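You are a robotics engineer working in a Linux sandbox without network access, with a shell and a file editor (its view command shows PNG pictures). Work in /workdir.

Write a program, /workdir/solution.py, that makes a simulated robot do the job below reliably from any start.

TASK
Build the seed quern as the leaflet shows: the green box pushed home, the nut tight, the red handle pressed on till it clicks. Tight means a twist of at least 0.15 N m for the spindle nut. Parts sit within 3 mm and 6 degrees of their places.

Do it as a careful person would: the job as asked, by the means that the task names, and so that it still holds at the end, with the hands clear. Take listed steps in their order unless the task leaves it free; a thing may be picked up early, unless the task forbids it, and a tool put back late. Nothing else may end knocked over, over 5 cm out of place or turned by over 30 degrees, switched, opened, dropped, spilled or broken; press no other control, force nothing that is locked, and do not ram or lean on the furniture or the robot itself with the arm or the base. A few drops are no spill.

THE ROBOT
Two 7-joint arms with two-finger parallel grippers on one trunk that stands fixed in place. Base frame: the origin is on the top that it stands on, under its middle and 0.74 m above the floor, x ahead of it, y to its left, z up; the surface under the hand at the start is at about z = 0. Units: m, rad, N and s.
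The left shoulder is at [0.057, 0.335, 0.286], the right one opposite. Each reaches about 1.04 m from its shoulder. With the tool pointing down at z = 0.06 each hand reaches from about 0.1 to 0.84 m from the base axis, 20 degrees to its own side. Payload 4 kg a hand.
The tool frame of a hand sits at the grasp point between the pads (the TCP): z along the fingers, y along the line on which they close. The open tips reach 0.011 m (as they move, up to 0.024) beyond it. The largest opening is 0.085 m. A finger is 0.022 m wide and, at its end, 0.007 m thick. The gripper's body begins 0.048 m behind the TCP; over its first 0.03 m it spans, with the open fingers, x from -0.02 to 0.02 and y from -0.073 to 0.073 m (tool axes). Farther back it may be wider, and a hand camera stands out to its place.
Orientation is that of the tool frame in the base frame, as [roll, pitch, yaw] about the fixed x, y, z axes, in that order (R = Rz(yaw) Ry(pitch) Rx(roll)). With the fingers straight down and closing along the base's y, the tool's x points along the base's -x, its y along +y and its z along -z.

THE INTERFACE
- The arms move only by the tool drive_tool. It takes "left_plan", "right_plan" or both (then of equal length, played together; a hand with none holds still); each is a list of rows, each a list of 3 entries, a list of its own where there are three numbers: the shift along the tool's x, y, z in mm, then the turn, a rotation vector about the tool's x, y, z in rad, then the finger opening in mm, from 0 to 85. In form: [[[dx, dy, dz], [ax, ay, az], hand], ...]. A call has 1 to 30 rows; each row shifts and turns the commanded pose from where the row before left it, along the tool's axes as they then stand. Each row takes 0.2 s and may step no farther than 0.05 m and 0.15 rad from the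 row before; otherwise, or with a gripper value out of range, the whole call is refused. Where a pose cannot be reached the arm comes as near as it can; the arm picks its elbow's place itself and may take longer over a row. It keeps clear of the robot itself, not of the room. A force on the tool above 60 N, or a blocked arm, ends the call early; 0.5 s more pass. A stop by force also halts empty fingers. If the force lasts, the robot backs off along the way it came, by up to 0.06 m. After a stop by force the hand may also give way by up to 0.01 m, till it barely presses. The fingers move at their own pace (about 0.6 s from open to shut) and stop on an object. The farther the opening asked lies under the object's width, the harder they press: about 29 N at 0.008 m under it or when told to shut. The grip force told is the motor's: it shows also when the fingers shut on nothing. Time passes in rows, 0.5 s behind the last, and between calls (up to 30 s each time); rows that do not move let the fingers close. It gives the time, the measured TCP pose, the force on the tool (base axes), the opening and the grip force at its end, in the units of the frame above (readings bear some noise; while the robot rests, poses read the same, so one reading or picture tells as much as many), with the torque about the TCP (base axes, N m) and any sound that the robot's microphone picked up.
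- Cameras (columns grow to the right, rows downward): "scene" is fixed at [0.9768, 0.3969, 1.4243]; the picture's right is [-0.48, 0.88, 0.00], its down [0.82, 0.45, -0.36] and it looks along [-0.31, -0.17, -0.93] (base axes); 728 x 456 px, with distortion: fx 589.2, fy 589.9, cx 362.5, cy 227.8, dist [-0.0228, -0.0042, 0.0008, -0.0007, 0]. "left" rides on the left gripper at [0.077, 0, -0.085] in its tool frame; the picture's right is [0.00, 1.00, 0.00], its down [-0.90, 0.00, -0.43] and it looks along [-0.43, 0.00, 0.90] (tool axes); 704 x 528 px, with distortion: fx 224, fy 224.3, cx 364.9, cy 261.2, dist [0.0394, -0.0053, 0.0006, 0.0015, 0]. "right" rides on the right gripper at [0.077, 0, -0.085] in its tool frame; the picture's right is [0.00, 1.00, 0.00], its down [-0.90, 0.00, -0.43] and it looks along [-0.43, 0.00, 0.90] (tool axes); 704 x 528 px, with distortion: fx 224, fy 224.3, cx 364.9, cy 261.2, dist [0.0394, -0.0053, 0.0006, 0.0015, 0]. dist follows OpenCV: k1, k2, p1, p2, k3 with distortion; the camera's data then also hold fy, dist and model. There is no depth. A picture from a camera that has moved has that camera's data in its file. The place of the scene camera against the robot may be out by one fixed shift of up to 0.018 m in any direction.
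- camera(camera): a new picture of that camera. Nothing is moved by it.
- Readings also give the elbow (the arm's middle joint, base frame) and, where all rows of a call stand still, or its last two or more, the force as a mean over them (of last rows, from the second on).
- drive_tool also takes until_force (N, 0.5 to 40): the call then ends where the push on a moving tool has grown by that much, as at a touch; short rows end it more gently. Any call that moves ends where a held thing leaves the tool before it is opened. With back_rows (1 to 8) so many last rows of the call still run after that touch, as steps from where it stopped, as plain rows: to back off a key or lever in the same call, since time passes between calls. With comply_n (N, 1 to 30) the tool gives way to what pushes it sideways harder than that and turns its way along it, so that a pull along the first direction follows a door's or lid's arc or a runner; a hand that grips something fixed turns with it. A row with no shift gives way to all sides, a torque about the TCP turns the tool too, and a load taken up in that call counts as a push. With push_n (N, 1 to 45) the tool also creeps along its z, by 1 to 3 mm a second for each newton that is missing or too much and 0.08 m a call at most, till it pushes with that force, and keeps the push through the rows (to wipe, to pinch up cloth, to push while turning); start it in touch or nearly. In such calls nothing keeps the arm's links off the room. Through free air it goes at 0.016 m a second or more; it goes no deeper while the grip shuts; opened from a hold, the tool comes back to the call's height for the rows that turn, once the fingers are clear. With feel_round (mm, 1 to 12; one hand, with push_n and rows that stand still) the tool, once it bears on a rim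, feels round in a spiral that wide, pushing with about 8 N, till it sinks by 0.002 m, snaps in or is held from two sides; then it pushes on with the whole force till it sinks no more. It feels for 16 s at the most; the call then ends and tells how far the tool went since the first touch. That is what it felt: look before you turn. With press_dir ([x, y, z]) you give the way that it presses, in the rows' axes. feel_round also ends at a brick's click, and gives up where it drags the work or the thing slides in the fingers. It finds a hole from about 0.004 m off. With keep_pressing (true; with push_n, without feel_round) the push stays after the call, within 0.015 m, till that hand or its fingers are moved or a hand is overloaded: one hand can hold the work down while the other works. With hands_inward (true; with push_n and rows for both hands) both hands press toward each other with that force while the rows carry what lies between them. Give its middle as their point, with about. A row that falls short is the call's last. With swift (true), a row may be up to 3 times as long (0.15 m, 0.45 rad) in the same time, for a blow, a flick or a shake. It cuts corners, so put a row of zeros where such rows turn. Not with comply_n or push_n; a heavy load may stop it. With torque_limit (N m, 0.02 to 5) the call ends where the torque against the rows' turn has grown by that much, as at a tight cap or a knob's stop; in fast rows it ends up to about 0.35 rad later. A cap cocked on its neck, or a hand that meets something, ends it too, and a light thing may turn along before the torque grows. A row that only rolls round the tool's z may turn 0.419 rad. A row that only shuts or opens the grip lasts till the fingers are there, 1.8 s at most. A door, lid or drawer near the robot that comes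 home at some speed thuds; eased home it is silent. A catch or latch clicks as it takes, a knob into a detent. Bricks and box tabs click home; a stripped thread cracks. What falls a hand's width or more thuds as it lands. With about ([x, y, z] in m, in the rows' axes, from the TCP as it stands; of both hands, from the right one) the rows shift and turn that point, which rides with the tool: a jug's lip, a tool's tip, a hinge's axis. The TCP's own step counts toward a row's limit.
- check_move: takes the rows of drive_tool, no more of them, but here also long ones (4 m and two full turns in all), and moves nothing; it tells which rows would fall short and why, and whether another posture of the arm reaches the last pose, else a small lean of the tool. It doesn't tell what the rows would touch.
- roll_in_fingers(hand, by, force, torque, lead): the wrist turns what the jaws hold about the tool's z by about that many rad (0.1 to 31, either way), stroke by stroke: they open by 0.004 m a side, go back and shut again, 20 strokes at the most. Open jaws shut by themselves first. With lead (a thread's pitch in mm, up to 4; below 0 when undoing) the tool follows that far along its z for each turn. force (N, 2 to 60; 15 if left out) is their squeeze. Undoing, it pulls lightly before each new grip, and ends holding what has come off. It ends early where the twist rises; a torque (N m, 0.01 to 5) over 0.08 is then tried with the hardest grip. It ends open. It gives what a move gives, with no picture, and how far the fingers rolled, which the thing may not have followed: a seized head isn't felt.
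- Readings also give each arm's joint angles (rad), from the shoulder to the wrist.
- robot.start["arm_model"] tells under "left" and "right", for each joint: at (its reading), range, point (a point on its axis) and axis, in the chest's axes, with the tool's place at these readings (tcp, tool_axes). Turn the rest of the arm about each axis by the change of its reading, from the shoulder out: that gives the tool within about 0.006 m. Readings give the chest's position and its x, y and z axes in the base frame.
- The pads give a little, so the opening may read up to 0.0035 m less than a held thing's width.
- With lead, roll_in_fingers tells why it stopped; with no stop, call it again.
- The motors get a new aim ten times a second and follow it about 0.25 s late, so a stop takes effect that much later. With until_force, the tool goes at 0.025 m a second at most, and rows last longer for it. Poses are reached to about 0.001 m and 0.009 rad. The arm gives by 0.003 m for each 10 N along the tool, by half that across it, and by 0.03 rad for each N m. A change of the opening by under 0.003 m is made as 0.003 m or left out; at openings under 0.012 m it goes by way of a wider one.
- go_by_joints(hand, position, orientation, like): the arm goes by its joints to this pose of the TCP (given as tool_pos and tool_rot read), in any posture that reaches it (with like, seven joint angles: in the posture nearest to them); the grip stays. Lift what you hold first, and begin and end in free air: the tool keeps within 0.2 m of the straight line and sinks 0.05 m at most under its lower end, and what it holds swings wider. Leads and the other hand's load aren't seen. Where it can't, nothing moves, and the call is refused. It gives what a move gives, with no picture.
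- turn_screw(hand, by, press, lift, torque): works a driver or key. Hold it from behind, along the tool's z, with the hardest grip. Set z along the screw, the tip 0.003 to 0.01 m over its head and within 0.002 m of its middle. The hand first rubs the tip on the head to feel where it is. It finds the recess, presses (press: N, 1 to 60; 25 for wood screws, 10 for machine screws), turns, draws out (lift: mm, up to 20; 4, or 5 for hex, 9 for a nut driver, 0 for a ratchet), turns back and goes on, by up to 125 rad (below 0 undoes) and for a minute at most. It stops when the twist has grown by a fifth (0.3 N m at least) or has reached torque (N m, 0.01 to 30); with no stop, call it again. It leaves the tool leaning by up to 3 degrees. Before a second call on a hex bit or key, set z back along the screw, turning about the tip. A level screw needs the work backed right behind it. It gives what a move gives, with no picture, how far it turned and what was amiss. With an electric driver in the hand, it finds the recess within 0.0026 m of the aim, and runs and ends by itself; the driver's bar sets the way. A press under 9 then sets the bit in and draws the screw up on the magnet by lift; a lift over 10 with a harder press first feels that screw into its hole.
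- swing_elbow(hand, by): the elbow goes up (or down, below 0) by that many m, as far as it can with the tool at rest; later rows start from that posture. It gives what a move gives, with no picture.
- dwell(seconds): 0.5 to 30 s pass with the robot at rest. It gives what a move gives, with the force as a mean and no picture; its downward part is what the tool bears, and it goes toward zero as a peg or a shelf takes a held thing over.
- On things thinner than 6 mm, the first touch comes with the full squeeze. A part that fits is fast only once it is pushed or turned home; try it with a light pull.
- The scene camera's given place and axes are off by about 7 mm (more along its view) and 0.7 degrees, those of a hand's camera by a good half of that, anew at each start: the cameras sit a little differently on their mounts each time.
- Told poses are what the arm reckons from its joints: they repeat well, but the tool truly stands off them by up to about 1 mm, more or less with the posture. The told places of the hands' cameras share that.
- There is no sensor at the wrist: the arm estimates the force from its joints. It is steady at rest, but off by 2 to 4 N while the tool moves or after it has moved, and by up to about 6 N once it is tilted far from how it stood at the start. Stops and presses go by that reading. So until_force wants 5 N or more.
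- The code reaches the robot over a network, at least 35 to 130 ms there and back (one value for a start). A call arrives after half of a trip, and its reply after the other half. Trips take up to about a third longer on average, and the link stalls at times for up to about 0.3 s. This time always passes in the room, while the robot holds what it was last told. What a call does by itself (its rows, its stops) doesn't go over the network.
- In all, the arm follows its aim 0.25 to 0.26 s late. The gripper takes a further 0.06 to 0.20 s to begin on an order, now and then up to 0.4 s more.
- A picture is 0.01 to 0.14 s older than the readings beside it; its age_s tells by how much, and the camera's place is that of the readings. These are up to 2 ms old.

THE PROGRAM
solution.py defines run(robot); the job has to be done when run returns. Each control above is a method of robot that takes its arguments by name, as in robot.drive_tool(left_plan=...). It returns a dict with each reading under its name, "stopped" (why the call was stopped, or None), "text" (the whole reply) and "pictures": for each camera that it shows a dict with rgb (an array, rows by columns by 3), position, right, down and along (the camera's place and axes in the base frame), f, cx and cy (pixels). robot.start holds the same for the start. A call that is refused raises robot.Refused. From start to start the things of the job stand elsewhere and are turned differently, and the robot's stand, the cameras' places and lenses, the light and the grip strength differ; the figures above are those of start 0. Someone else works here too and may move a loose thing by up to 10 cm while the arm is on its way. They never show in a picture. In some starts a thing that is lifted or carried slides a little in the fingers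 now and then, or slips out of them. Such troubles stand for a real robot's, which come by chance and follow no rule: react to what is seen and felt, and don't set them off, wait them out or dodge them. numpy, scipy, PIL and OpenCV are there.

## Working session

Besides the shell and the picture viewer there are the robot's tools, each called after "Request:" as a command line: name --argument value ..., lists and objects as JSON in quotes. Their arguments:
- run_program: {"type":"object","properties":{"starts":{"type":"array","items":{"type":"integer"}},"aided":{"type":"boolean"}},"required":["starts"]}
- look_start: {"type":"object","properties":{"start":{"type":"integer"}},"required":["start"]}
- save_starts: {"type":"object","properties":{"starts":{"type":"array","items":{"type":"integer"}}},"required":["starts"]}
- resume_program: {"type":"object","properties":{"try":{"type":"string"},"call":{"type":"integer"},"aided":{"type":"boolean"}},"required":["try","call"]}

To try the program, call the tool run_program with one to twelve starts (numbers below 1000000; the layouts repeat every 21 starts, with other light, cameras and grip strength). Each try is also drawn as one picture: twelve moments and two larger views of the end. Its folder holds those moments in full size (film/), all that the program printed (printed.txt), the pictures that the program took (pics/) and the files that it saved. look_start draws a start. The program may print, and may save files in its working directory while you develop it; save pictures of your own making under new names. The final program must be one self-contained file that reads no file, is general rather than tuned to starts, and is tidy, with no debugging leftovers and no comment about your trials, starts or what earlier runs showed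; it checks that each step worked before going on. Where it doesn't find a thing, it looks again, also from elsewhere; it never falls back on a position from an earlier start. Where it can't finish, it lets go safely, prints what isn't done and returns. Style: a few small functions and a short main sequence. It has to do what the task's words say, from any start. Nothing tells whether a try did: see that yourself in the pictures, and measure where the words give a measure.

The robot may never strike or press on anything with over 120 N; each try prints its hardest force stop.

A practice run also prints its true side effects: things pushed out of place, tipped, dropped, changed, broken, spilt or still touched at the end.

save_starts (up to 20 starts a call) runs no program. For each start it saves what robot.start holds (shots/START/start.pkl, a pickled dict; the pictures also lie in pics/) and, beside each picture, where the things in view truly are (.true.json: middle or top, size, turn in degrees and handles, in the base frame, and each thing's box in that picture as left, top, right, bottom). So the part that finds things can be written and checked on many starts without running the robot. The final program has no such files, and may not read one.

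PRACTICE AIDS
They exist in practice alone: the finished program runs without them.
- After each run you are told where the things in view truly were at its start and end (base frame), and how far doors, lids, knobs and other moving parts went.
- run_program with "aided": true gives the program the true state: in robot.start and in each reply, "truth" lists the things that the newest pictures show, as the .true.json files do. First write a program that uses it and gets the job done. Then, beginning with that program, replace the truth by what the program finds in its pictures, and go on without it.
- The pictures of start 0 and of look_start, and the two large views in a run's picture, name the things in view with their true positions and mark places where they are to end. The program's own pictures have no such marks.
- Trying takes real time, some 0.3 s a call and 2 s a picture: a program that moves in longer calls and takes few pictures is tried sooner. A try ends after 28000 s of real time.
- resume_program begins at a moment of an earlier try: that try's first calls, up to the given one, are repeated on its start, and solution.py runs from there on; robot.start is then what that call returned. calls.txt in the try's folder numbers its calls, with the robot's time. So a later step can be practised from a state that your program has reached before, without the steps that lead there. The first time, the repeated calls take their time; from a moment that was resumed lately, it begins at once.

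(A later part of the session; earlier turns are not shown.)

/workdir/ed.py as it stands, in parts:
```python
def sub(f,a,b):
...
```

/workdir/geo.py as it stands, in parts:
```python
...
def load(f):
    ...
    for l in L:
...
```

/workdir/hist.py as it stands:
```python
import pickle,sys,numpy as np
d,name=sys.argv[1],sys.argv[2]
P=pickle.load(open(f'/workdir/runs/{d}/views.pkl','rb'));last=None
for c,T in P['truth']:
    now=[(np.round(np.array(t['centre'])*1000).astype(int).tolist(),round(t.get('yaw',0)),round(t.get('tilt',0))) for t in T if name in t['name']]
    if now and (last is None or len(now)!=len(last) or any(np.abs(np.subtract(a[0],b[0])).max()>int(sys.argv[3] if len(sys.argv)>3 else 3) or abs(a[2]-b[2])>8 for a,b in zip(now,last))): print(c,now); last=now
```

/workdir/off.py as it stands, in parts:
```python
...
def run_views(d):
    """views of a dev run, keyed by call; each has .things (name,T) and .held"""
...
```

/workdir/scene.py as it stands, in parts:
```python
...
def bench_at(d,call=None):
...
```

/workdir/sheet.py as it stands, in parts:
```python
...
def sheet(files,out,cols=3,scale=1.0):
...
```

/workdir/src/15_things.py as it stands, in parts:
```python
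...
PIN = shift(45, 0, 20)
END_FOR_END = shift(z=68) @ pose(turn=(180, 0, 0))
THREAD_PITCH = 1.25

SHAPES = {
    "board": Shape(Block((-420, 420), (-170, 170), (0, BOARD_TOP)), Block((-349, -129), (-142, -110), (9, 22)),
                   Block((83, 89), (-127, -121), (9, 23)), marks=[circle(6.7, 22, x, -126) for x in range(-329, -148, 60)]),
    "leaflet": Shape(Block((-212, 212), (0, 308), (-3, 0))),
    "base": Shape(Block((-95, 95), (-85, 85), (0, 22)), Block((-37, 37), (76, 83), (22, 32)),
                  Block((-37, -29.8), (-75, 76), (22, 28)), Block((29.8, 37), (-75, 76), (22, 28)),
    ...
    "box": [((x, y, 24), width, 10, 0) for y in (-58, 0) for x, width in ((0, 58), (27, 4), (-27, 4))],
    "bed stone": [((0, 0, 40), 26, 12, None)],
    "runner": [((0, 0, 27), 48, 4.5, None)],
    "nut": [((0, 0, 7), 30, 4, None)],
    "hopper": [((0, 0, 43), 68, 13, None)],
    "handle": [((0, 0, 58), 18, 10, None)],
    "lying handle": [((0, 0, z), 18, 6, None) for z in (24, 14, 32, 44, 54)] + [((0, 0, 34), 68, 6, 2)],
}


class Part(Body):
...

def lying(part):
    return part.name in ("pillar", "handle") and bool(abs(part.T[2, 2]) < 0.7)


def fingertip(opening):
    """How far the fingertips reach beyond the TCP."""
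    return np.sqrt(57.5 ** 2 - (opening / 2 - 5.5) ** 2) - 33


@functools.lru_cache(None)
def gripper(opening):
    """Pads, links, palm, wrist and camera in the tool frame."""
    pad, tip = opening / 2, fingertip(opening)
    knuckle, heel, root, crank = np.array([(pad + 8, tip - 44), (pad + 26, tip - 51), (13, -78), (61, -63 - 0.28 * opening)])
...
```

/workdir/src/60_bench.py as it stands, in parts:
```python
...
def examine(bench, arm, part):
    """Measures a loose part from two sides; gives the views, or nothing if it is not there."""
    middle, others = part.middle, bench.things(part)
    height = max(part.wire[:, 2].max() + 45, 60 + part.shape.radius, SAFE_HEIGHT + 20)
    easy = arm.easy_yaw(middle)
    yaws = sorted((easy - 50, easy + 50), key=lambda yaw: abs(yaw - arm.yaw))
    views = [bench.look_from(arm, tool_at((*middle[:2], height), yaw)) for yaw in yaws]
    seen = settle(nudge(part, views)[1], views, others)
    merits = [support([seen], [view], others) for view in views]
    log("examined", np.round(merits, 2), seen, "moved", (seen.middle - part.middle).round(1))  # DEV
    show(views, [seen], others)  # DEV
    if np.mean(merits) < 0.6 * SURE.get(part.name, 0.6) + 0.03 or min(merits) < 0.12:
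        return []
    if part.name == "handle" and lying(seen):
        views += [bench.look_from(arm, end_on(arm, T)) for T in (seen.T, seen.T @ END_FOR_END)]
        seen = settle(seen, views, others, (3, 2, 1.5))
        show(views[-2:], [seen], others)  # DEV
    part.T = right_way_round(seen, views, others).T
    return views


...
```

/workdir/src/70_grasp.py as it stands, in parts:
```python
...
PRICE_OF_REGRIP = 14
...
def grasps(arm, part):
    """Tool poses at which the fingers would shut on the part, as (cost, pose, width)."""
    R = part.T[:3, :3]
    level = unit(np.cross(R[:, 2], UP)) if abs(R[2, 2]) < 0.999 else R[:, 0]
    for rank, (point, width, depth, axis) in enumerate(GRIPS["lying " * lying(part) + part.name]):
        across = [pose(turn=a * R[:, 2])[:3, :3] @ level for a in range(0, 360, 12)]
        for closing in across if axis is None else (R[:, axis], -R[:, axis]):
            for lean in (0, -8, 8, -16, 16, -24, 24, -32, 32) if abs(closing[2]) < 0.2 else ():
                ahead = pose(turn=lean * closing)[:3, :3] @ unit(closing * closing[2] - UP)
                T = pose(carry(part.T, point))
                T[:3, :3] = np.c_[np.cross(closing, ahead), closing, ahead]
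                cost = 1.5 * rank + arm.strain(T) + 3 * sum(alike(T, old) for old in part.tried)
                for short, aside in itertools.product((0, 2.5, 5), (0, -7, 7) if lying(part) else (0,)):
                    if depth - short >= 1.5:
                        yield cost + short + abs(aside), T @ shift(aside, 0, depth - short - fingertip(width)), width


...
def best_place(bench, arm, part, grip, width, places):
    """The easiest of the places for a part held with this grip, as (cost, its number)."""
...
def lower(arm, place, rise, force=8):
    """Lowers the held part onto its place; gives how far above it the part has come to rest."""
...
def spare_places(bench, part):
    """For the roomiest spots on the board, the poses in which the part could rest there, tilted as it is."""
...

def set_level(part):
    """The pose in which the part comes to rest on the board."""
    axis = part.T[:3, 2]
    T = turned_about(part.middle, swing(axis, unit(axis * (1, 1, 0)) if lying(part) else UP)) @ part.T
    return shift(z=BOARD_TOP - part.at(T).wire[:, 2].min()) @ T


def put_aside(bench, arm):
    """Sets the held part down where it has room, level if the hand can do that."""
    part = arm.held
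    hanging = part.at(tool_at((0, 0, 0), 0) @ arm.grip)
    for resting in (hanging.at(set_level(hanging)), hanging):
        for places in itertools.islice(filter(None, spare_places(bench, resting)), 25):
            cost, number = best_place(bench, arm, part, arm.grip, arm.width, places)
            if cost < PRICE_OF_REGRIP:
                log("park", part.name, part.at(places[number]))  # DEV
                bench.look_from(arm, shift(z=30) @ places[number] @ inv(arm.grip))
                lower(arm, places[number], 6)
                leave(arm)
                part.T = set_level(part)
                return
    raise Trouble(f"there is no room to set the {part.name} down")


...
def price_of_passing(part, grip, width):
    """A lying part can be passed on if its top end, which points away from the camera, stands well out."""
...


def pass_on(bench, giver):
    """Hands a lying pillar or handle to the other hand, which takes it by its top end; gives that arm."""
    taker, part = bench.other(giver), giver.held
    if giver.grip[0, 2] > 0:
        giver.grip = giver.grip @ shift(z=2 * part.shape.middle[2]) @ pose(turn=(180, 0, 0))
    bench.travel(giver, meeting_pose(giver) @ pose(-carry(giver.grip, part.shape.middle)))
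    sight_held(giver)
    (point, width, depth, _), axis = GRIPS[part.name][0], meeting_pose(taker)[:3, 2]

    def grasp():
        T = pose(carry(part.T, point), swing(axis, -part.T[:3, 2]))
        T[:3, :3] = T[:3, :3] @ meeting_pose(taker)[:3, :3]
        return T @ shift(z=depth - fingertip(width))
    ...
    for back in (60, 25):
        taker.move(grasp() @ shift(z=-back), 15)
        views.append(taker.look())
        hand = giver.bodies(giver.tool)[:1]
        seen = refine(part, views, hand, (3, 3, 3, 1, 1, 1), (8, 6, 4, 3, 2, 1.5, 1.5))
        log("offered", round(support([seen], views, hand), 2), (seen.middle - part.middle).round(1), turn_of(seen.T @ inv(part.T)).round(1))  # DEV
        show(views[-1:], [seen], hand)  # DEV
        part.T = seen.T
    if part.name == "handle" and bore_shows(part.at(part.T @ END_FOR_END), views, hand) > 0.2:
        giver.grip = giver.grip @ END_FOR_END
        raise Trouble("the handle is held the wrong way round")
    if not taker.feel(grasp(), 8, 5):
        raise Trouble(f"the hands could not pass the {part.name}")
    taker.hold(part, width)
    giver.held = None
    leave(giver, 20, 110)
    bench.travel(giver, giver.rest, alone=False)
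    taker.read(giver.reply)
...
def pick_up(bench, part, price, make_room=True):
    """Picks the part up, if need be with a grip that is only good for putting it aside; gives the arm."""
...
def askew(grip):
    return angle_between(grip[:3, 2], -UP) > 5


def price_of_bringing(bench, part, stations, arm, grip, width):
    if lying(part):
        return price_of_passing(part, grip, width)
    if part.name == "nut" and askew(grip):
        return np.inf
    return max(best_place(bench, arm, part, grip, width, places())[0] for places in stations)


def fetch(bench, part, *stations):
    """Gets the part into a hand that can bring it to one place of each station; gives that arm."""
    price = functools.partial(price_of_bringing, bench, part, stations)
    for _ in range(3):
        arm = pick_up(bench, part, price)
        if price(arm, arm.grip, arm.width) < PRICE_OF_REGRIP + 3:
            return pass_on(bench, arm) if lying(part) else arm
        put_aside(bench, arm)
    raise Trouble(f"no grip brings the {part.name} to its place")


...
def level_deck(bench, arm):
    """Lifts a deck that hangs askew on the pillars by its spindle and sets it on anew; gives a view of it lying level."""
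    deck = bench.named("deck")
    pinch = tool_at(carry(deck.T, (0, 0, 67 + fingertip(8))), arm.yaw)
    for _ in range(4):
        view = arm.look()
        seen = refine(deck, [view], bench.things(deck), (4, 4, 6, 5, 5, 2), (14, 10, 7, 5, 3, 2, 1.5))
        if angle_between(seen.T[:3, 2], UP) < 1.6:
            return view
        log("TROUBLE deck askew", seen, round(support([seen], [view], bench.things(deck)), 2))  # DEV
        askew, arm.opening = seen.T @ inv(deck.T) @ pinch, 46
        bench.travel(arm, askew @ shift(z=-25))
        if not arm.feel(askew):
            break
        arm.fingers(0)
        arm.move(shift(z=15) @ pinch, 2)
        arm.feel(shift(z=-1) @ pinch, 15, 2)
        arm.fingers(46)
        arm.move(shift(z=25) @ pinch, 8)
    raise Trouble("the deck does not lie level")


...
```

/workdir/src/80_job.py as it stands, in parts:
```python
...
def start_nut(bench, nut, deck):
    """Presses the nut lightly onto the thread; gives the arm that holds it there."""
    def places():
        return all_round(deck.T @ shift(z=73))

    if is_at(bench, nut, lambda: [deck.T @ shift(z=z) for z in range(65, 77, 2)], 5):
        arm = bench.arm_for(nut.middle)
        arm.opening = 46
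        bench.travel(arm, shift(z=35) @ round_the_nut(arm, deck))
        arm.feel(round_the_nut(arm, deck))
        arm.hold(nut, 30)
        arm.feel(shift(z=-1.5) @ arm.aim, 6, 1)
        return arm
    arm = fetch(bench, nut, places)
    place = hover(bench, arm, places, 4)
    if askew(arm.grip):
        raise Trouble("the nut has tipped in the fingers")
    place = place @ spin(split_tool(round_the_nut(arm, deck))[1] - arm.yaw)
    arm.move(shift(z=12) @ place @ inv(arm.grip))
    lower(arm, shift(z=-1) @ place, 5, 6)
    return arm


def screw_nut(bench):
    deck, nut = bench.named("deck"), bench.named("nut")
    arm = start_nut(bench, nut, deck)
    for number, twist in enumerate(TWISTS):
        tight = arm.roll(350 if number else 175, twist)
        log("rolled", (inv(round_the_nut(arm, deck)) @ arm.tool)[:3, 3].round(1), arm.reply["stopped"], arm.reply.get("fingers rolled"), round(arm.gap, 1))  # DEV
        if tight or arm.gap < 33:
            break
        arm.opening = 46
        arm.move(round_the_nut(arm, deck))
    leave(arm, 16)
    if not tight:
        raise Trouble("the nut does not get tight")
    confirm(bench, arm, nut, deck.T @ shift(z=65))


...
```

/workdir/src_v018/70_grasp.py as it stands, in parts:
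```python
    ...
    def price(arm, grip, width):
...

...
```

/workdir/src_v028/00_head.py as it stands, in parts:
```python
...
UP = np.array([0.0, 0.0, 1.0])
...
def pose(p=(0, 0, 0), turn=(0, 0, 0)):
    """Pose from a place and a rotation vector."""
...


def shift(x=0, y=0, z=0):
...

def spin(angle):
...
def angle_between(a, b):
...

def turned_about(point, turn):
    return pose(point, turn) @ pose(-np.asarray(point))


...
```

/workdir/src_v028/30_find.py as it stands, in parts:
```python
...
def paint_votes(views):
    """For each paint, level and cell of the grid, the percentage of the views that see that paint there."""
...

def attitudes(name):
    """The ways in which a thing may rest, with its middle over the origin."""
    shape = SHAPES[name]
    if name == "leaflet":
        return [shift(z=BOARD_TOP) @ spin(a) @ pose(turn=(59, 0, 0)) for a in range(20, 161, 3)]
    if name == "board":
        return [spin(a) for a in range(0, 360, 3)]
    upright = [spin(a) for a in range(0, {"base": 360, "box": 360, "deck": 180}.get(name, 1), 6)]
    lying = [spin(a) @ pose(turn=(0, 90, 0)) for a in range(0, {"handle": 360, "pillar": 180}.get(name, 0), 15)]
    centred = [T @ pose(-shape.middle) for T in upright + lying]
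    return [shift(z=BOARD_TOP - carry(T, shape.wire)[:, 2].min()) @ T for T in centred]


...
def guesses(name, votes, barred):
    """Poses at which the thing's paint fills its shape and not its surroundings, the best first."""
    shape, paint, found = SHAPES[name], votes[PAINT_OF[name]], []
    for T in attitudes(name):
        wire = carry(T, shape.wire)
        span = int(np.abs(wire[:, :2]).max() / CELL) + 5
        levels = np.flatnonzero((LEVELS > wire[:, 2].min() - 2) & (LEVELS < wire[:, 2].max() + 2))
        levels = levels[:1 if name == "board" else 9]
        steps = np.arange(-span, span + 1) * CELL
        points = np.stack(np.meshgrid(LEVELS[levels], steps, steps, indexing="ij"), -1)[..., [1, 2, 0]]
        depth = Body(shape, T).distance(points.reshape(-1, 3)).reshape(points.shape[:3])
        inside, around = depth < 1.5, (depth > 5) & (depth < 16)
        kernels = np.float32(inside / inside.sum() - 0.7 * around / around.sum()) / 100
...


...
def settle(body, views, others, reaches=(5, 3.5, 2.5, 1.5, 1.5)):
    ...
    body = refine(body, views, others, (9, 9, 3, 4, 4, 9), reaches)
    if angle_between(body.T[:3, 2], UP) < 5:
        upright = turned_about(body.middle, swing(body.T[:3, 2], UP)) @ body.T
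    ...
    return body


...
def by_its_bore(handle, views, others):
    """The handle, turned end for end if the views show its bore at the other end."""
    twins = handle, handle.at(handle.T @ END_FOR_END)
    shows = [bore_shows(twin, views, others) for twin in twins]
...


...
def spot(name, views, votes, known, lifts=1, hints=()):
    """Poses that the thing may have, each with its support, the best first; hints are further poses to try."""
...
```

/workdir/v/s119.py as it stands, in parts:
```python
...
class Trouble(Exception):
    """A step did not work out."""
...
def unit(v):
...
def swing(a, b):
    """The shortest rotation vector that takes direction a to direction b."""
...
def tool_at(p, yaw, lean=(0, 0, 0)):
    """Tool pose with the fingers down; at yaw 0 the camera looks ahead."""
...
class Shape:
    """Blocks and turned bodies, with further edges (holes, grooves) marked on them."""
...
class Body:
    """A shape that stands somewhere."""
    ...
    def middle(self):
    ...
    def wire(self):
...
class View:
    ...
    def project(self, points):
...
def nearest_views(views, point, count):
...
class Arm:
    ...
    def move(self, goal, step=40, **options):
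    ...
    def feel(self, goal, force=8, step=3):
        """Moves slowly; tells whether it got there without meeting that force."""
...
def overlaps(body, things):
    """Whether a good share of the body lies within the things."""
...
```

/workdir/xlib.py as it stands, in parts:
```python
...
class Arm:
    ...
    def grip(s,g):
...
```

View /workdir/v/a.png

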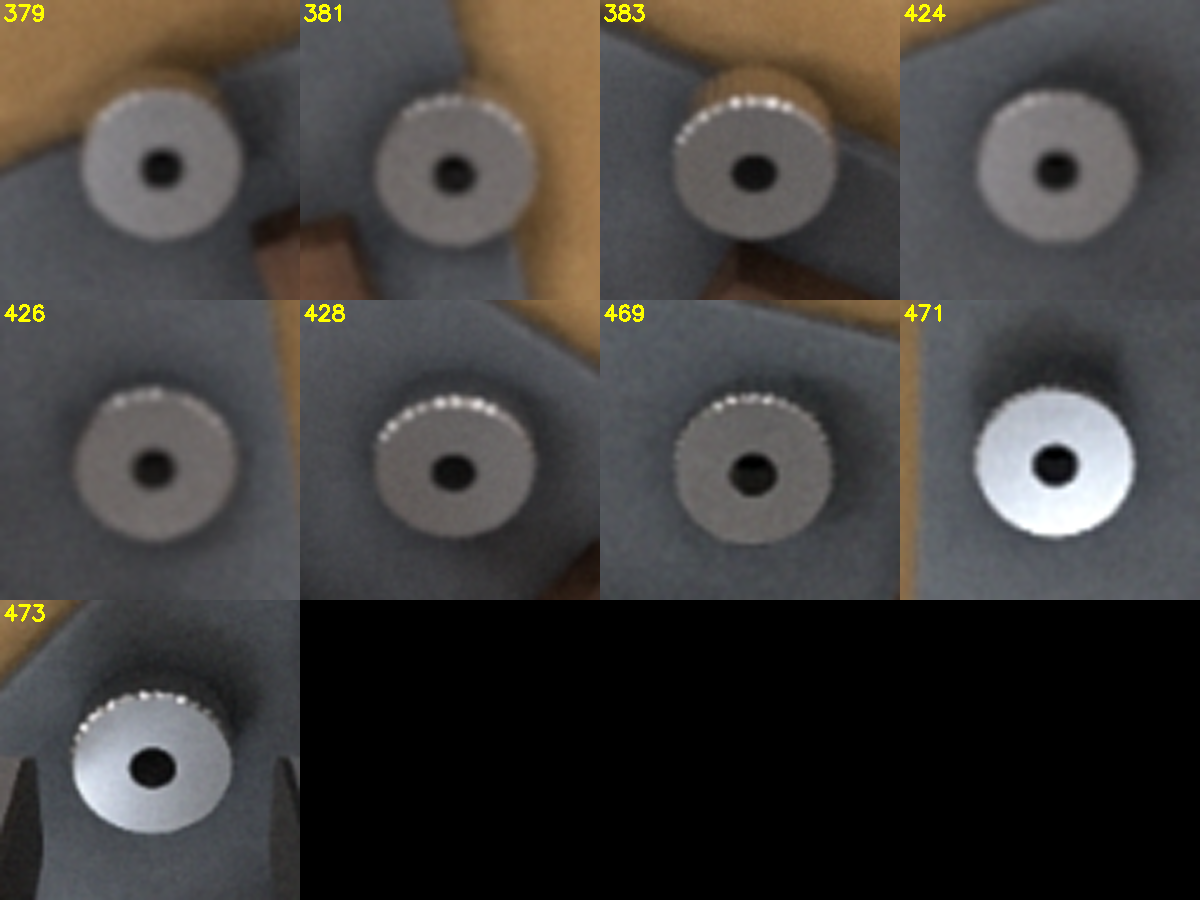

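```bash
cd /workdir && sed -n 228,240p runs/031_start17/log.txt | cut -c1-200; grep -n "^48[4-8] " runs/031_start17/replies.txt | cut -c1-620; echo; grep -A8 "STEP nut" runs/031_start18/log.txt | head -0; grep -B3 -m3 "rolled" runs/026_start100/log.txt | cut -c1-200; grep -l "tilt" /dev/null; for d in runs/03[01]_*; do python3 hist.py $(basename $d) nut 500 2>/dev/null | tr '\n' ' ' | cut -c1-250; echo $d; done
```

```text
968/479 held nut 0.54 [0.54,0.54,0.1,0.13,0.48,0.53,0.53,0.49,0.54,0.54] [-0.0,0.13,-0.0] free [-0.34,0.18,0.36] [-0.8,-0.6,0.0] gap 30.0
968/479 quern 0.78 [0.1,0.1,-0.4] 0.01
971/482 held nut 0.54 [0.55,0.55,0.21,0.24,0.47,0.55,0.53,0.49,0.55,0.54] [-0.0,0.01,-0.01] free [-0.9,0.03,1.02] [-0.0,-1.2,-0.0] gap 30.0
971/482 quern 0.79 [-0.1,-0.1,0.1] -0.02
976/484 above [-0.1,-0.4,7.9] tilt 0.21
977/485 lowered [0.2,-0.2,-1.3] [-0.1, 0.5, 0.7]
986/486 rolled [0.1,-0.3,-5.7] None 3.054 45.2
1014/488 rolled [-0.4,0.2,0.8] None 6.109 44.8
1041/490 rolled [0.3,0.5,1.4] None 6.109 44.5
1069/492 rolled [0.1,-0.8,-0.9] None 6.109 44.8
1097/494 rolled [0.8,-0.5,0.2] None 6.109 44.8
1125/496 rolled [0.2,-0.9,0.2] None 6.109 44.5
1152/498 rolled [-0.7,-0.6,0.2] None 6.109 44.8
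484:484 drive_tool {'left_plan': 2} t: 975.9 | tool_pos: [0.5135,0.0203,0.1876] | tool_rot: [3.136,-0.003,0.91] | ft_force: [0.2,0.2,-0.1] | moment: [-0.01,0.13,0.08] | finger_gap: 0.03 | grasp_force: 25.8 | joint angles: [0.695,0.658,0.175,1.314,-0.112,1.173,-1.422] | elbow: [0.262,0.169,0.6178]
485:485 drive_tool {'left_plan': 4, 'until_force': 6} t: 977.3 | tool_pos: [0.5138,0.0205,0.1784] | tool_rot: [3.136,-0.003,0.91] | ft_force: [-0.1,0.5,0.7] | moment: [-0.01,0.01,0.14] | finger_gap: 0.03 | grasp_force: 26.5 | joint angles: [0.693,0.668,0.173,1.326,-0.113,1.15,-1.421] | elbow: [0.265,0.1671,0.6151]
486:486 roll_in_fingers {'hand': 'left', 'by': np.float64(3.0543261909900767), 'lead': 1.25, 'torque': 0.3, 'force': 20} t: 986.2 | tool_pos: [0.5135,0.0204,0.1782] | tool_rot: [-3.138,0.004,-2.149] | ft_force: [1.1,-1.1,-0.3] | mean force: [1.06,-1.25,-0.29] | moment: [0.07,0.22,-0.07] | finger_gap: 0.0452 | grasp_force: 0.1 | joint angles: [0.311,0.738,-0.545,1.306,0.387,1.199,1.271] | elbow: [0.3289,0.2501,0.5989] | fingers rolled: 3.054 | strokes: 2
487:487 drive_tool {'left_plan': 23} t: 991.4 | tool_pos: [0.5135,0.0212,0.1709] | tool_rot: [-3.14,0.0,0.908] | ft_force: [-0.3,-0.1,0.7] | moment: [0.02,-0.03,-0.05] | finger_gap: 0.0452 | grasp_force: 0.2 | joint angles: [0.716,0.681,0.216,1.333,-0.15,1.145,-1.391] | elbow: [0.2639,0.16,0.612]
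488:488 roll_in_fingers {'hand': 'left', 'by': np.float64(6.1086523819801535), 'lead': 1.25, 'torque': 0.3, 'force': 20} t: 1013.8 | tool_pos: [0.5136,0.0197,0.1717] | tool_rot: [3.138,0.005,-2.065] | ft_force: [-0.3,0.6,0.3] | mean force: [-0.35,0.54,0.2] | moment: [-0.03,-0.12,-0.05] | finger_gap: 0.0448 | grasp_force: 0.0 | joint angles: [0.335,0.742,-0.501,1.306,0.361,1.189,1.203] | elbow: [0.3281,0.2429,0.5979] | fingers rolled: 6.109 | strokes: 3

567/291 above [0.3,0.2,7.9] tilt 0.38
569/292 short right stopped in row 4 (right hand): the force on the tool changed by as muc [0.0,-0.3,-1.4] [-0.3,-0.0,-0.1] [0.12, 0.735, -0.813, 1.443, 0.555, 1.197, 1.201]
569/292 lowered [-0.1,-0.1,0.4] [-1.0, -0.2, -0.2]
578/293 rolled [0.9,-0.4,-7.5] None 3.054 44.9
605/295 rolled [0.3,-0.1,0.7] None 6.109 44.4
633/297 rolled [0.4,0.1,2.9] None 6.109 43.9
1 [([678, -58, 16], -134, 0)] 
runs/030_start1
1 [([662, -232, 16], 105, 0)] 
runs/030_start116
1 [([671, 139, 16], 108, 0)] 
runs/030_start119
1 [([533, -329, 16], 82, 0)] 
runs/030_start120
1 [([685, -141, 14], -180, 37)] 461 [([476, -148, 16], -161, 0)] 
runs/030_start2
1 [([655, -87, 16], 100, 0)] 
runs/030_start3
1 [([595, -220, 16], -168, 0)] 
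runs/030_start4
1 [([682, 43, 14], 81, 34)] 534 [([476, 176, 16], 56, 0)] 
runs/030_start5
1 [([457, -202, 16], -167, 0)] 
runs/030_start6
1 [([310, -25, 16], -81, 0)] 
runs/030_start7
1 [([632, -356, 16], 30, 0)] 
runs/030_start8
1 [([684, -10, 14], 163, 38)] 
runs/030_start9
1 [([649, 16, 16], 32, 0)] 
runs/031_start0
1 [([678, 31, 16], -74, 0)] 
runs/031_start10
1 [([662, -232, 16], 105, 0)] 277 [([557, -144, 25], -165, 78)] 278 [([601, -135, 24], -5, 90)] 
runs/031_start11
1 [([277, 62, 16], 41, 0)] 
runs/031_start12
1 [([622, -94, 16], -132, 0)] 
runs/031_start13
1 [([671, 139, 16], 108, 0)] 
runs/031_start14
1 [([533, -328, 16], 82, 0)] 
runs/031_start15
1 [([626, -50, 16], 57, 0)] 
runs/031_start16
1 [([672, -69, 16], -173, 0)] 388 [([652, -39, 16], 41, 180)] 
runs/031_start17
1 [([317, 135, 16], 126, 0)] 
runs/031_start18
1 [([677, -139, 16], -59, 0)] 
runs/031_start19
1 [([351, -19, 16], -94, 0)] 
runs/031_start20
```

```bash
cd /workdir && grep -l searches t*.py; cat t25.py | head -40; grep -h -A9 "STEP nut" runs/02[06]*/log.txt >/dev/null; grep -h -B2 "rolled" runs/0{19,20,26,30,31}*/log.txt | grep -B1 "lowered" | grep -v "^--" | awk '{ if ($2=="short") s="F"; else if ($2=="lowered") {split($3,a,","); printf "%s%s ", s, a[3]; s=""} }'
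```

```text
from off import *
import re
from multiprocessing import Pool
def job(d):
    V=run_views(d); P=pickle.load(open(f'runs/{d}/views.pkl','rb'))['views']; out=[]
    rng=np.random.default_rng(int(d.split('start')[1]))
    for l in open(f'runs/{d}/log.txt'):
        m=re.match(r'\d+/(\d+) calibrated (\w+) <base \[([^]]*)\] yaw ([-\d.]+) .*\[\(([\d.]+)\), \(([\d.]+)\), \(([\d.]+)\), \(([\d.]+)\)',l)
        if not m or float(m[7])<.7: continue
        c,side=int(m[1]),m[2]; cs=[r['call'] for r in P if r['side']==side and r['call']<=c]; cs=[cs[-7]]+cs[-3:]
        good=[r['mount'] for r in P if r['side']==side and r['call']>c][0]
        T=pose(eval(m[3]),(0,0,float(m[4]))); views=[V[k] for k in cs]
        arm=types.SimpleNamespace(mount=good)
        for v in views: v.arm=arm
        for trial in range(4):
            bad=good@pose(unit(rng.normal(size=3))*rng.uniform(7,12),rng.normal(size=3)*.45)
            b0=Body(SHAPES['base'],pose((*rng.normal(size=2)*4,0))@T@spin(rng.normal()*1),'base'); res=[]
            for way in WAYS:
                arm.mount=bad.copy(); b=b0
                for reaches in way: b=refine(b,views,[],(9,9,0,0,0,5),reaches,tune=arm)
                res.append(min(support([b],[v],[]) for v in views[1:]))
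            out.append(res)
    return out
A=(16,12,9,6,4,3,2,1.5,1.5)
WAYS=[[A],[A,A],[(28,22)+A],[(28,22)+A,A],[(36,28,22,16,12),A]]
ds=[d.split('/')[-1] for d in sorted(glob.glob('runs/026_*'))]
with Pool(3) as p: R=np.array(sum(p.map(job,ds),[]))
print(len(R),(R>.7).mean(0),((R>.55)&(R<=.7)).mean(0))
F2.0] 1.1] F4.1] 1.1] F0.8] 1.7] F5.0] F0.9] 1.1] F0.6] F1.0] F0.3] 0.9] F1.1] F1.1] 1.0] F1.1] 1.1] 1.0] F0.5] F0.9] 1.1] F1.1] 0.3] F0.4] 0.7] F0.8] 0.9] 0.8] 0.8] F0.6] 0.7] 1.0] F1.2] 0.6] 0.6] F0.9] 1.0] 0.0] F0.6] 1.0] 0.9] 1.7] F1.0] -1.3] 
```

```bash
cd /workdir && rm -rf src_v031 && cp -r src src_v031 && cat > e1.py <<'E'
from ed import sub
sub('15_things.py','''END_FOR_END = shift(z=68) @ pose(turn=(180, 0, 0))
THREAD_PITCH = 1.25
''','''THREAD_PITCH = 1.25
RODS = ("pillar", "handle")
# The angles from upright at which the round parts can lie.
TILTS = {"pillar": [90], "handle": [90], "bed stone": [90, 141], "runner": [90], "nut": [90], "hopper": [83, 180]}
''')
sub('15_things.py','''    "bed stone": [((0, 0, 40), 26, 12, None)],
    "runner": [((0, 0, 27), 48, 4.5, None)],
    "nut": [((0, 0, 7), 30, 4, None)],
    "hopper": [((0, 0, 43), 68, 13, None)],
''','''    "bed stone": [((0, 0, 40), 26, 12, None)],
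    "lying bed stone": [((0, 0, 9), 18, -33, 2)],
    "runner": [((0, 0, 27), 48, 4.5, None)],
    "lying runner": [((0, 0, 10), 20, -33, 2)],
    "nut": [((0, 0, 7), 30, 4, None)],
    "lying nut": [((0, 0, 6.5), 30, 4, None)],
    "hopper": [((0, 0, 43), 68, 13, None)],
    "lying hopper": [((0, 0, 14), 57.4, 8, None)],
''')
sub('15_things.py','''def lying(part):
    return part.name in ("pillar", "handle") and bool(abs(part.T[2, 2]) < 0.7)
''','''def lying(part):
    up = part.T[2, 2]
    return part.name in TILTS and bool((abs(up) if part.name in RODS else up) < 0.7)


def toppled(part):
    return lying(part) and part.name not in RODS


def end_for_end(part):
    """The motion, in the part's own axes, that swaps its top and its bottom."""
    return turned_about(part.shape.middle, (180, 0, 0))
''')
sub('00_head.py','''def turned_about(''','''def tilt_of(T):
    return angle_between(T[:3, 2], UP)


def turned_about(''')
sub('30_find.py','''def attitudes(name):
    """The ways in which a thing may rest, with its middle over the origin."""''','''def attitudes(name, fallen):
    """The ways in which a thing may rest, with its middle over the origin."""''')
sub('30_find.py','''    lying = [spin(a) @ pose(turn=(0, 90, 0)) for a in range(0, {"handle": 360, "pillar": 180}.get(name, 0), 15)]
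    centred = [T @ pose(-shape.middle) for T in upright + lying]
''','''    tilted = [spin(a) @ pose(turn=(0, tilt, 0)) for tilt in TILTS.get(name, ()) if fallen or name in RODS
              for a in range(0, 1 if tilt == 180 else 180 if name in ("pillar", "nut") else 360, 15)]
    centred = [T @ pose(-shape.middle) for T in upright + tilted]
''')
sub('30_find.py','''    for T in attitudes(name):''','''    for T in attitudes(name, fallen=len(barred) > 1):''')
sub('30_find.py','''levels[:1 if name == "board" else 9]''','''levels[:{"board": 1, "leaflet": 9}.get(name)]''')
sub('30_find.py','''    if angle_between(body.T[:3, 2], UP) < 5:''','''    if tilt_of(body.T) < 5:''')
sub('30_find.py','''handle.at(handle.T @ END_FOR_END)''','''handle.at(handle.T @ end_for_end(handle))''')
sub('60_bench.py','''(seen.T, seen.T @ END_FOR_END)''','''(seen.T, seen.T @ end_for_end(seen))''')
sub('70_grasp.py','''        giver.grip = giver.grip @ shift(z=2 * part.shape.middle[2]) @ pose(turn=(180, 0, 0))''','''        giver.grip = giver.grip @ end_for_end(part)''')
sub('70_grasp.py','''part.at(part.T @ END_FOR_END), views, hand) > 0.2:
        giver.grip = giver.grip @ END_FOR_END''','''part.at(part.T @ end_for_end(part)), views, hand) > 0.2:
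        giver.grip = giver.grip @ end_for_end(part)''')
sub('70_grasp.py','''        if angle_between(seen.T[:3, 2], UP) < 1.6:''','''        if tilt_of(seen.T) < 1.6:''')
E
python3 e1.py; grep -n "END_FOR_END" src/*.py; python3 - <<'E'
from off import *
for n in ('pillar','handle','nut','hopper','runner','bed stone','deck','box','base'): print(n,SHAPES[n].middle.round(2), round(SHAPES[n].radius,1))
E
grep -n "searches" t*.py | head
```

```text
pillar [2.0e-02 0.0e+00 3.6e+01] 36.2
handle [3.0e-02 0.0e+00 3.4e+01] 35.2
nut [0.02 0.   6.5 ] 16.4
hopper [ 0.  0. 22.] 40.5
runner [ 0.    0.   17.75] 57.8
bed stone [ 0.   0.  26.5] 61.1
deck [ 0.  0. 38.] 129.4
box [ 0. -8. 17.] 89.3
base [ 0.  0. 16.] 128.3
```

```bash
cd /workdir && cat > e2.py <<'E'
from ed import sub
sub('30_find.py','''levels[:{"board": 1, "leaflet": 9}.get(name)]''','''levels[:1 if name == "board" else 9]''')
sub('70_grasp.py','''    level = unit(np.cross(R[:, 2], UP)) if abs(R[2, 2]) < 0.999 else R[:, 0]
''','''    level = unit(np.cross(R[:, 2], UP)) if abs(R[2, 2]) < 0.999 else R[:, 0]
    most = 48 if toppled(part) else 32
''')
sub('70_grasp.py','''            for lean in (0, -8, 8, -16, 16, -24, 24, -32, 32) if abs(closing[2]) < 0.2 else ():''',
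'''            for lean in sorted(range(-most, most + 1, 8), key=abs) if abs(closing[2]) < (0.8 if depth < 0 else 0.2) else ():''')
sub('70_grasp.py','''                    if depth - short >= 1.5:''','''                    if depth - short >= 1.5 or toppled(part):''')
sub('70_grasp.py','''def set_level(part):
    """The pose in which the part comes to rest on the board."""
    axis = part.T[:3, 2]
    T = turned_about(part.middle, swing(axis, unit(axis * (1, 1, 0)) if lying(part) else UP)) @ part.T
    return shift(z=BOARD_TOP - part.at(T).wire[:, 2].min()) @ T


def put_aside(bench, arm):
    """Sets the held part down where it has room, level if the hand can do that."""
    part = arm.held
    hanging = part.at(tool_at((0, 0, 0), 0) @ arm.grip)
    for resting in (hanging.at(set_level(hanging)), hanging):
        for places in itertools.islice(filter(None, spare_places(bench, resting)), 25):
            cost, number = best_place(bench, arm, part, arm.grip, arm.width, places)
            if cost < PRICE_OF_REGRIP:
''','''def tipped(part, tilt):
    """The part on the board, tipped over its lowest point till its axis is at that angle from upright."""
    pivot = part.wire[part.wire[:, 2].argmin()]
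    T = turned_about(pivot, unit(np.cross(part.T[:3, 2], UP)) * (tilt_of(part.T) - tilt)) @ part.T
    return part.at(shift(z=BOARD_TOP - part.at(T).wire[:, 2].min()) @ T)


def set_level(part):
    """The part as it comes to rest on the board."""
    return tipped(part, 90 * round((tilt_of(part.T) - 10) / 90))


def put_aside(bench, arm):
    """Sets the held part down where it has room: level, or as near to that as the hand can bring it."""
    part = arm.held
    hanging = part.at(tool_at((0, 0, 0), 0) @ arm.grip)
    options = [set_level(hanging)] if part.name in RODS else [tipped(hanging, tilt) for tilt in (0, 20, 40, 90)]
    for resting in [option for option in options if part.name in RODS or tilt_of(option.T) < tilt_of(hanging.T)] + [hanging]:
        for places in itertools.islice(filter(None, spare_places(bench, resting)), 25):
            cost, number = best_place(bench, arm, part, arm.grip, arm.width, places)
            if cost < PRICE_OF_REGRIP + 3:
''')
sub('70_grasp.py','''                part.T = set_level(part)
''','''                part.T = set_level(part).T
''')
sub('70_grasp.py','''    if lying(part):
        return price_of_passing(part, grip, width)
''','''    if toppled(part):
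        return (48 - tilt_of(part.T) + tilt_of(FINGERS_DOWN @ grip)) / 3.5
    if lying(part):
        return price_of_passing(part, grip, width)
''')
sub('70_grasp.py','''    return angle_between(grip[:3, 2], -UP) > 5''','''    return tilt_of(FINGERS_DOWN @ grip) > 5''')
sub('70_grasp.py','''    for _ in range(3):
        arm = pick_up(bench, part, price)
        if price(arm, arm.grip, arm.width) < PRICE_OF_REGRIP + 3:''','''    for _ in range(5):
        arm = pick_up(bench, part, price)
        if not toppled(part) and price(arm, arm.grip, arm.width) < PRICE_OF_REGRIP + 3:''')
sub('80_job.py','''    lower(arm, shift(z=-1) @ place, 5, 6)
    return arm
''','''    if lower(arm, shift(z=-1) @ place, 5, 6) < -0.3 and arm.feel(shift(z=-3) @ arm.aim, 6, 1):
        arm.move(shift(z=18) @ arm.aim, 5)
        arm.grip = arm.grip @ end_for_end(nut)
        put_aside(bench, arm)
        return None
    return arm
''')
sub('80_job.py','''    """Presses the nut lightly onto the thread; gives the arm that holds it there."""''','''    """Presses the nut lightly onto the thread and gives the arm; a nut that slides over the thread is upside down."""''')
sub('80_job.py','''    arm = start_nut(bench, nut, deck)
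''','''    arm = start_nut(bench, nut, deck) or start_nut(bench, nut, deck)
    if not arm:
        raise Trouble("the nut does not take on the thread")
''')
E
python3 e2.py; cat > tsearch.py <<'E'
from off import *
from scene import bench_at
def truth_at(P,call,name):
    key={'runner':'runner','bed stone':'bed st','hopper':'hopper','nut':'nut','handle':'handle','pillar':'pillar','box':'box','deck':'deck'}[name]
    for c,T in P['truth'][::-1]:
        now=[(np.round(np.array(t['centre'])*1000).astype(int).tolist(),round(t.get('tilt',0))) for t in T if key in t['name']]
        if c<=call and now: return now
def search(d,k,top=3):
    V=run_views(d);P=pickle.load(open(f'runs/{d}/views.pkl','rb'));S=P['searches'][k]
    views=[V[c] for c in S['calls']];votes=paint_votes(views);b=bench_at(d,S['calls'][-1])
    known=[Body(SHAPES['board'],S['board'],'board')]+[Body(SHAPES.get(n) or (n=='fence' and FENCE) or Shape(*SHAPES['board'].pieces[1:]),T,n) for n,T in S['things']]
    out=[]
    for name,T in S['lost']:
        t=time.time();hints=[] if T is None else [shift(z=-f)@T for f in np.arange(0,T[2,3]+4,4)]
        F=[(m,x) for m,x in spot(name,views,votes,known,17 if hints else 1,hints) if not overlaps(x,known[1:])]
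        out.append((name,F))
        print(d,k,S['calls'][-1],name,'truth',truth_at(P,S['calls'][-1],name),f'{time.time()-t:.0f}s',[(round(float(m),2),x.middle.round().astype(int).tolist(),round(tilt_of(x.T))) for m,x in F[:top]],flush=True)
    return views,out
if __name__=='__main__':
    from multiprocessing import Pool
    def job(a):
        P=pickle.load(open(f'runs/{a}/views.pkl','rb'));n=len(P['searches'])
        for k in range(max(n-3,1),n): search(a,k)
    with Pool(3) as p: p.map(job,sys.argv[1:],1)
E
nproc; time python3 tsearch.py 030_start8 031_start15 031_start0 031_start13 031_start16 031_start11 030_start1 031_start20
```

```text
2
031_start15 2 295 runner truth [([526, 165, 66], 60)] 26s [(0.24, [524, 145, 99], 122), (0.24, [519, 144, 100], 119), (0.22, [523, 138, 101], 91)]
031_start0 7 512 runner truth [([442, 259, 64], 53)] 28s [(0.27, [445, 257, 84], 39), (0.26, [436, 234, 85], 114), (0.25, [442, 255, 68], 11)]
030_start8 16 1196 runner truth [([460, 190, 65], 56)] 31s [(0.26, [452, 167, 99], 121), (0.26, [453, 166, 95], 122), (0.21, [459, 160, 98], 99)]
031_start15 3 338 runner truth [([526, 165, 66], 60)] 24s [(0.39, [526, 142, 63], 89), (0.32, [526, 157, 64], 90), (0.31, [532, 140, 63], 89)]
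031_start0 8 553 runner truth [([442, 259, 64], 53)] 26s [(0.21, [453, 245, 75], 76), (0.2, [455, 229, 93], 110), (0.18, [445, 234, 88], 113)]
030_start8 17 1239 runner truth [([460, 190, 65], 56)] 32s [(0.28, [455, 169, 63], 91), (0.22, [469, 192, 88], 38), (0.2, [471, 169, 103], 123)]
031_start15 4 379 runner truth [([526, 165, 66], 60)] 27s [(0.27, [529, 140, 85], 100), (0.26, [529, 139, 109], 89), (0.26, [529, 141, 87], 101)]
031_start0 9 594 runner truth [([442, 259, 64], 53)] 24s [(0.24, [433, 229, 85], 99), (0.24, [452, 229, 90], 111), (0.23, [453, 227, 94], 105)]
030_start8 18 1282 runner truth [([460, 190, 65], 56)] 29s [(0.22, [461, 192, 76], 7), (0.19, [457, 192, 88], 39), (0.17, [467, 161, 95], 89)]
031_start11 2 306 nut truth [([601, -135, 24], 90)] 15s [(0.51, [224, -166, 139], 121), (0.5, [222, -166, 136], 9), (0.48, [212, -165, 138], 92)]
031_start16 2 348 hopper truth [([369, 65, 40], 83)] 30s [(0.56, [369, 65, 39], 83), (0.56, [369, 65, 39], 83), (0.56, [369, 65, 39], 83)]
031_start13 2 354 hopper truth [([622, -70, 40], 83)] 31s [(0.5, [621, -71, 39], 82), (0.5, [621, -71, 39], 82), (0.5, [621, -71, 39], 82)]
031_start11 3 350 nut truth [([601, -135, 24], 90)] 14s [(0.53, [602, -135, 24], 88), (0.53, [602, -135, 24], 88), (0.52, [602, -135, 24], 89)]
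031_start16 3 386 hopper truth [([369, 65, 40], 83)] 27s [(0.48, [369, 65, 39], 82), (0.36, [374, 70, 41], 83), (0.3, [368, 69, 40], 83)]
031_start11 4 392 nut truth [([601, -135, 24], 90)] 13s [(0.64, [243, 114, 31], 6), (0.57, [244, 115, 34], 0), (0.52, [245, 110, 27], 0)]
031_start13 3 388 hopper truth [([622, -70, 40], 83)] 28s [(0.57, [620, -71, 40], 83), (0.57, [620, -71, 40], 83), (0.57, [620, -71, 40], 83)]
031_start16 4 427 hopper truth [([369, 65, 40], 83)] 27s [(0.57, [369, 65, 39], 83), (0.57, [369, 65, 39], 83), (0.57, [369, 65, 39], 83)]
031_start13 4 429 hopper truth [([622, -70, 40], 83)] 25s [(0.51, [621, -71, 40], 83), (0.51, [621, -71, 40], 83), (0.51, [621, -71, 40], 83)]
031_start20 8 662 handle truth [([448, -78, 18], 90)] 6s [(0.48, [448, -78, 18], 90), (0.48, [448, -78, 18], 90), (0.48, [448, -78, 18], 89)]
030_start1 27 1407 bed stone truth [([430, 214, 38], 165)] 35s [(0.47, [426, 209, 41], 148), (0.47, [428, 209, 41], 147), (0.46, [426, 209, 40], 147)]
031_start20 9 696 handle truth [([448, -78, 18], 90)] 7s [(0.5, [448, -78, 17], 92), (0.5, [447, -78, 15], 95), (0.5, [447, -78, 15], 96)]
031_start20 10 725 handle truth [([448, -78, 18], 90)] 7s [(0.51, [448, -78, 17], 90), (0.51, [448, -78, 17], 90), (0.51, [448, -78, 17], 90)]
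030_start1 28 1452 bed stone truth [([430, 214, 38], 165)] 26s [(0.42, [423, 209, 38], 146), (0.39, [420, 210, 36], 146), (0.38, [431, 207, 40], 143)]
030_start1 29 1495 bed stone truth [([430, 214, 38], 165)] 25s [(0.47, [428, 209, 42], 147), (0.46, [416, 227, 36], 149), (0.45, [417, 227, 42], 146)]
real	4m11.810s
user	7m37.128s
sys	0m1.152s
```

```bash
cd /workdir; for d in 031_start15 031_start0 030_start8; do python3 hist.py $d runner 3 | tail -4; done; python3 hist.py 030_start1 "bed st" 3 | tail -5; python3 - <<'E'
from off import *
ims=[]
for d,p in (('031_start15',(526,165,66)),('031_start0',(442,259,64)),('030_start8',(460,190,65)),('030_start1',(430,214,38))):
    V=run_views(d);P=pickle.load(open(f'runs/{d}/views.pkl','rb'));S=P['searches'][-2]
    for v in nearest_views([V[c] for c in S['calls']],np.array(p,float),4):
        u=v.project(np.array([p],float))[0].round().astype(int);r=int(110*224/norm(v.eye-p))
        im=cv2.imread(v.file)[max(u[1]-r,0):u[1]+r,max(u[0]-r,0):u[0]+r];im=cv2.resize(im,(300,300),interpolation=cv2.INTER_CUBIC);cv2.putText(im,f'{d[-7:]} {v.call}',(3,20),0,.6,(0,255,255),2);ims.append(im)
sheet(ims,'v/a.png',4,1)
E
```

```text
1 [([592, 313, 27], -13, 0)]
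263 [([592, 312, 47], -13, 0)]
265 [([526, 165, 66], 14, 60)]
436 [([562, 447, 47], 105, 0)]
438 [([523, 356, 27], 101, 0)]
481 [([523, 356, 47], 101, 0)]
483 [([442, 259, 64], 62, 53)]
1 [([540, 334, 27], 89, 0)]
899 [([541, 334, 47], 89, 0)]
901 [([460, 190, 65], 94, 56)]
1 [([393, 299, 36], 3, 0)]
305 [([393, 299, 56], 3, 0)]
307 [([432, 160, 61], 6, 102)]
308 [([430, 214, 38], 19, 165)]
```

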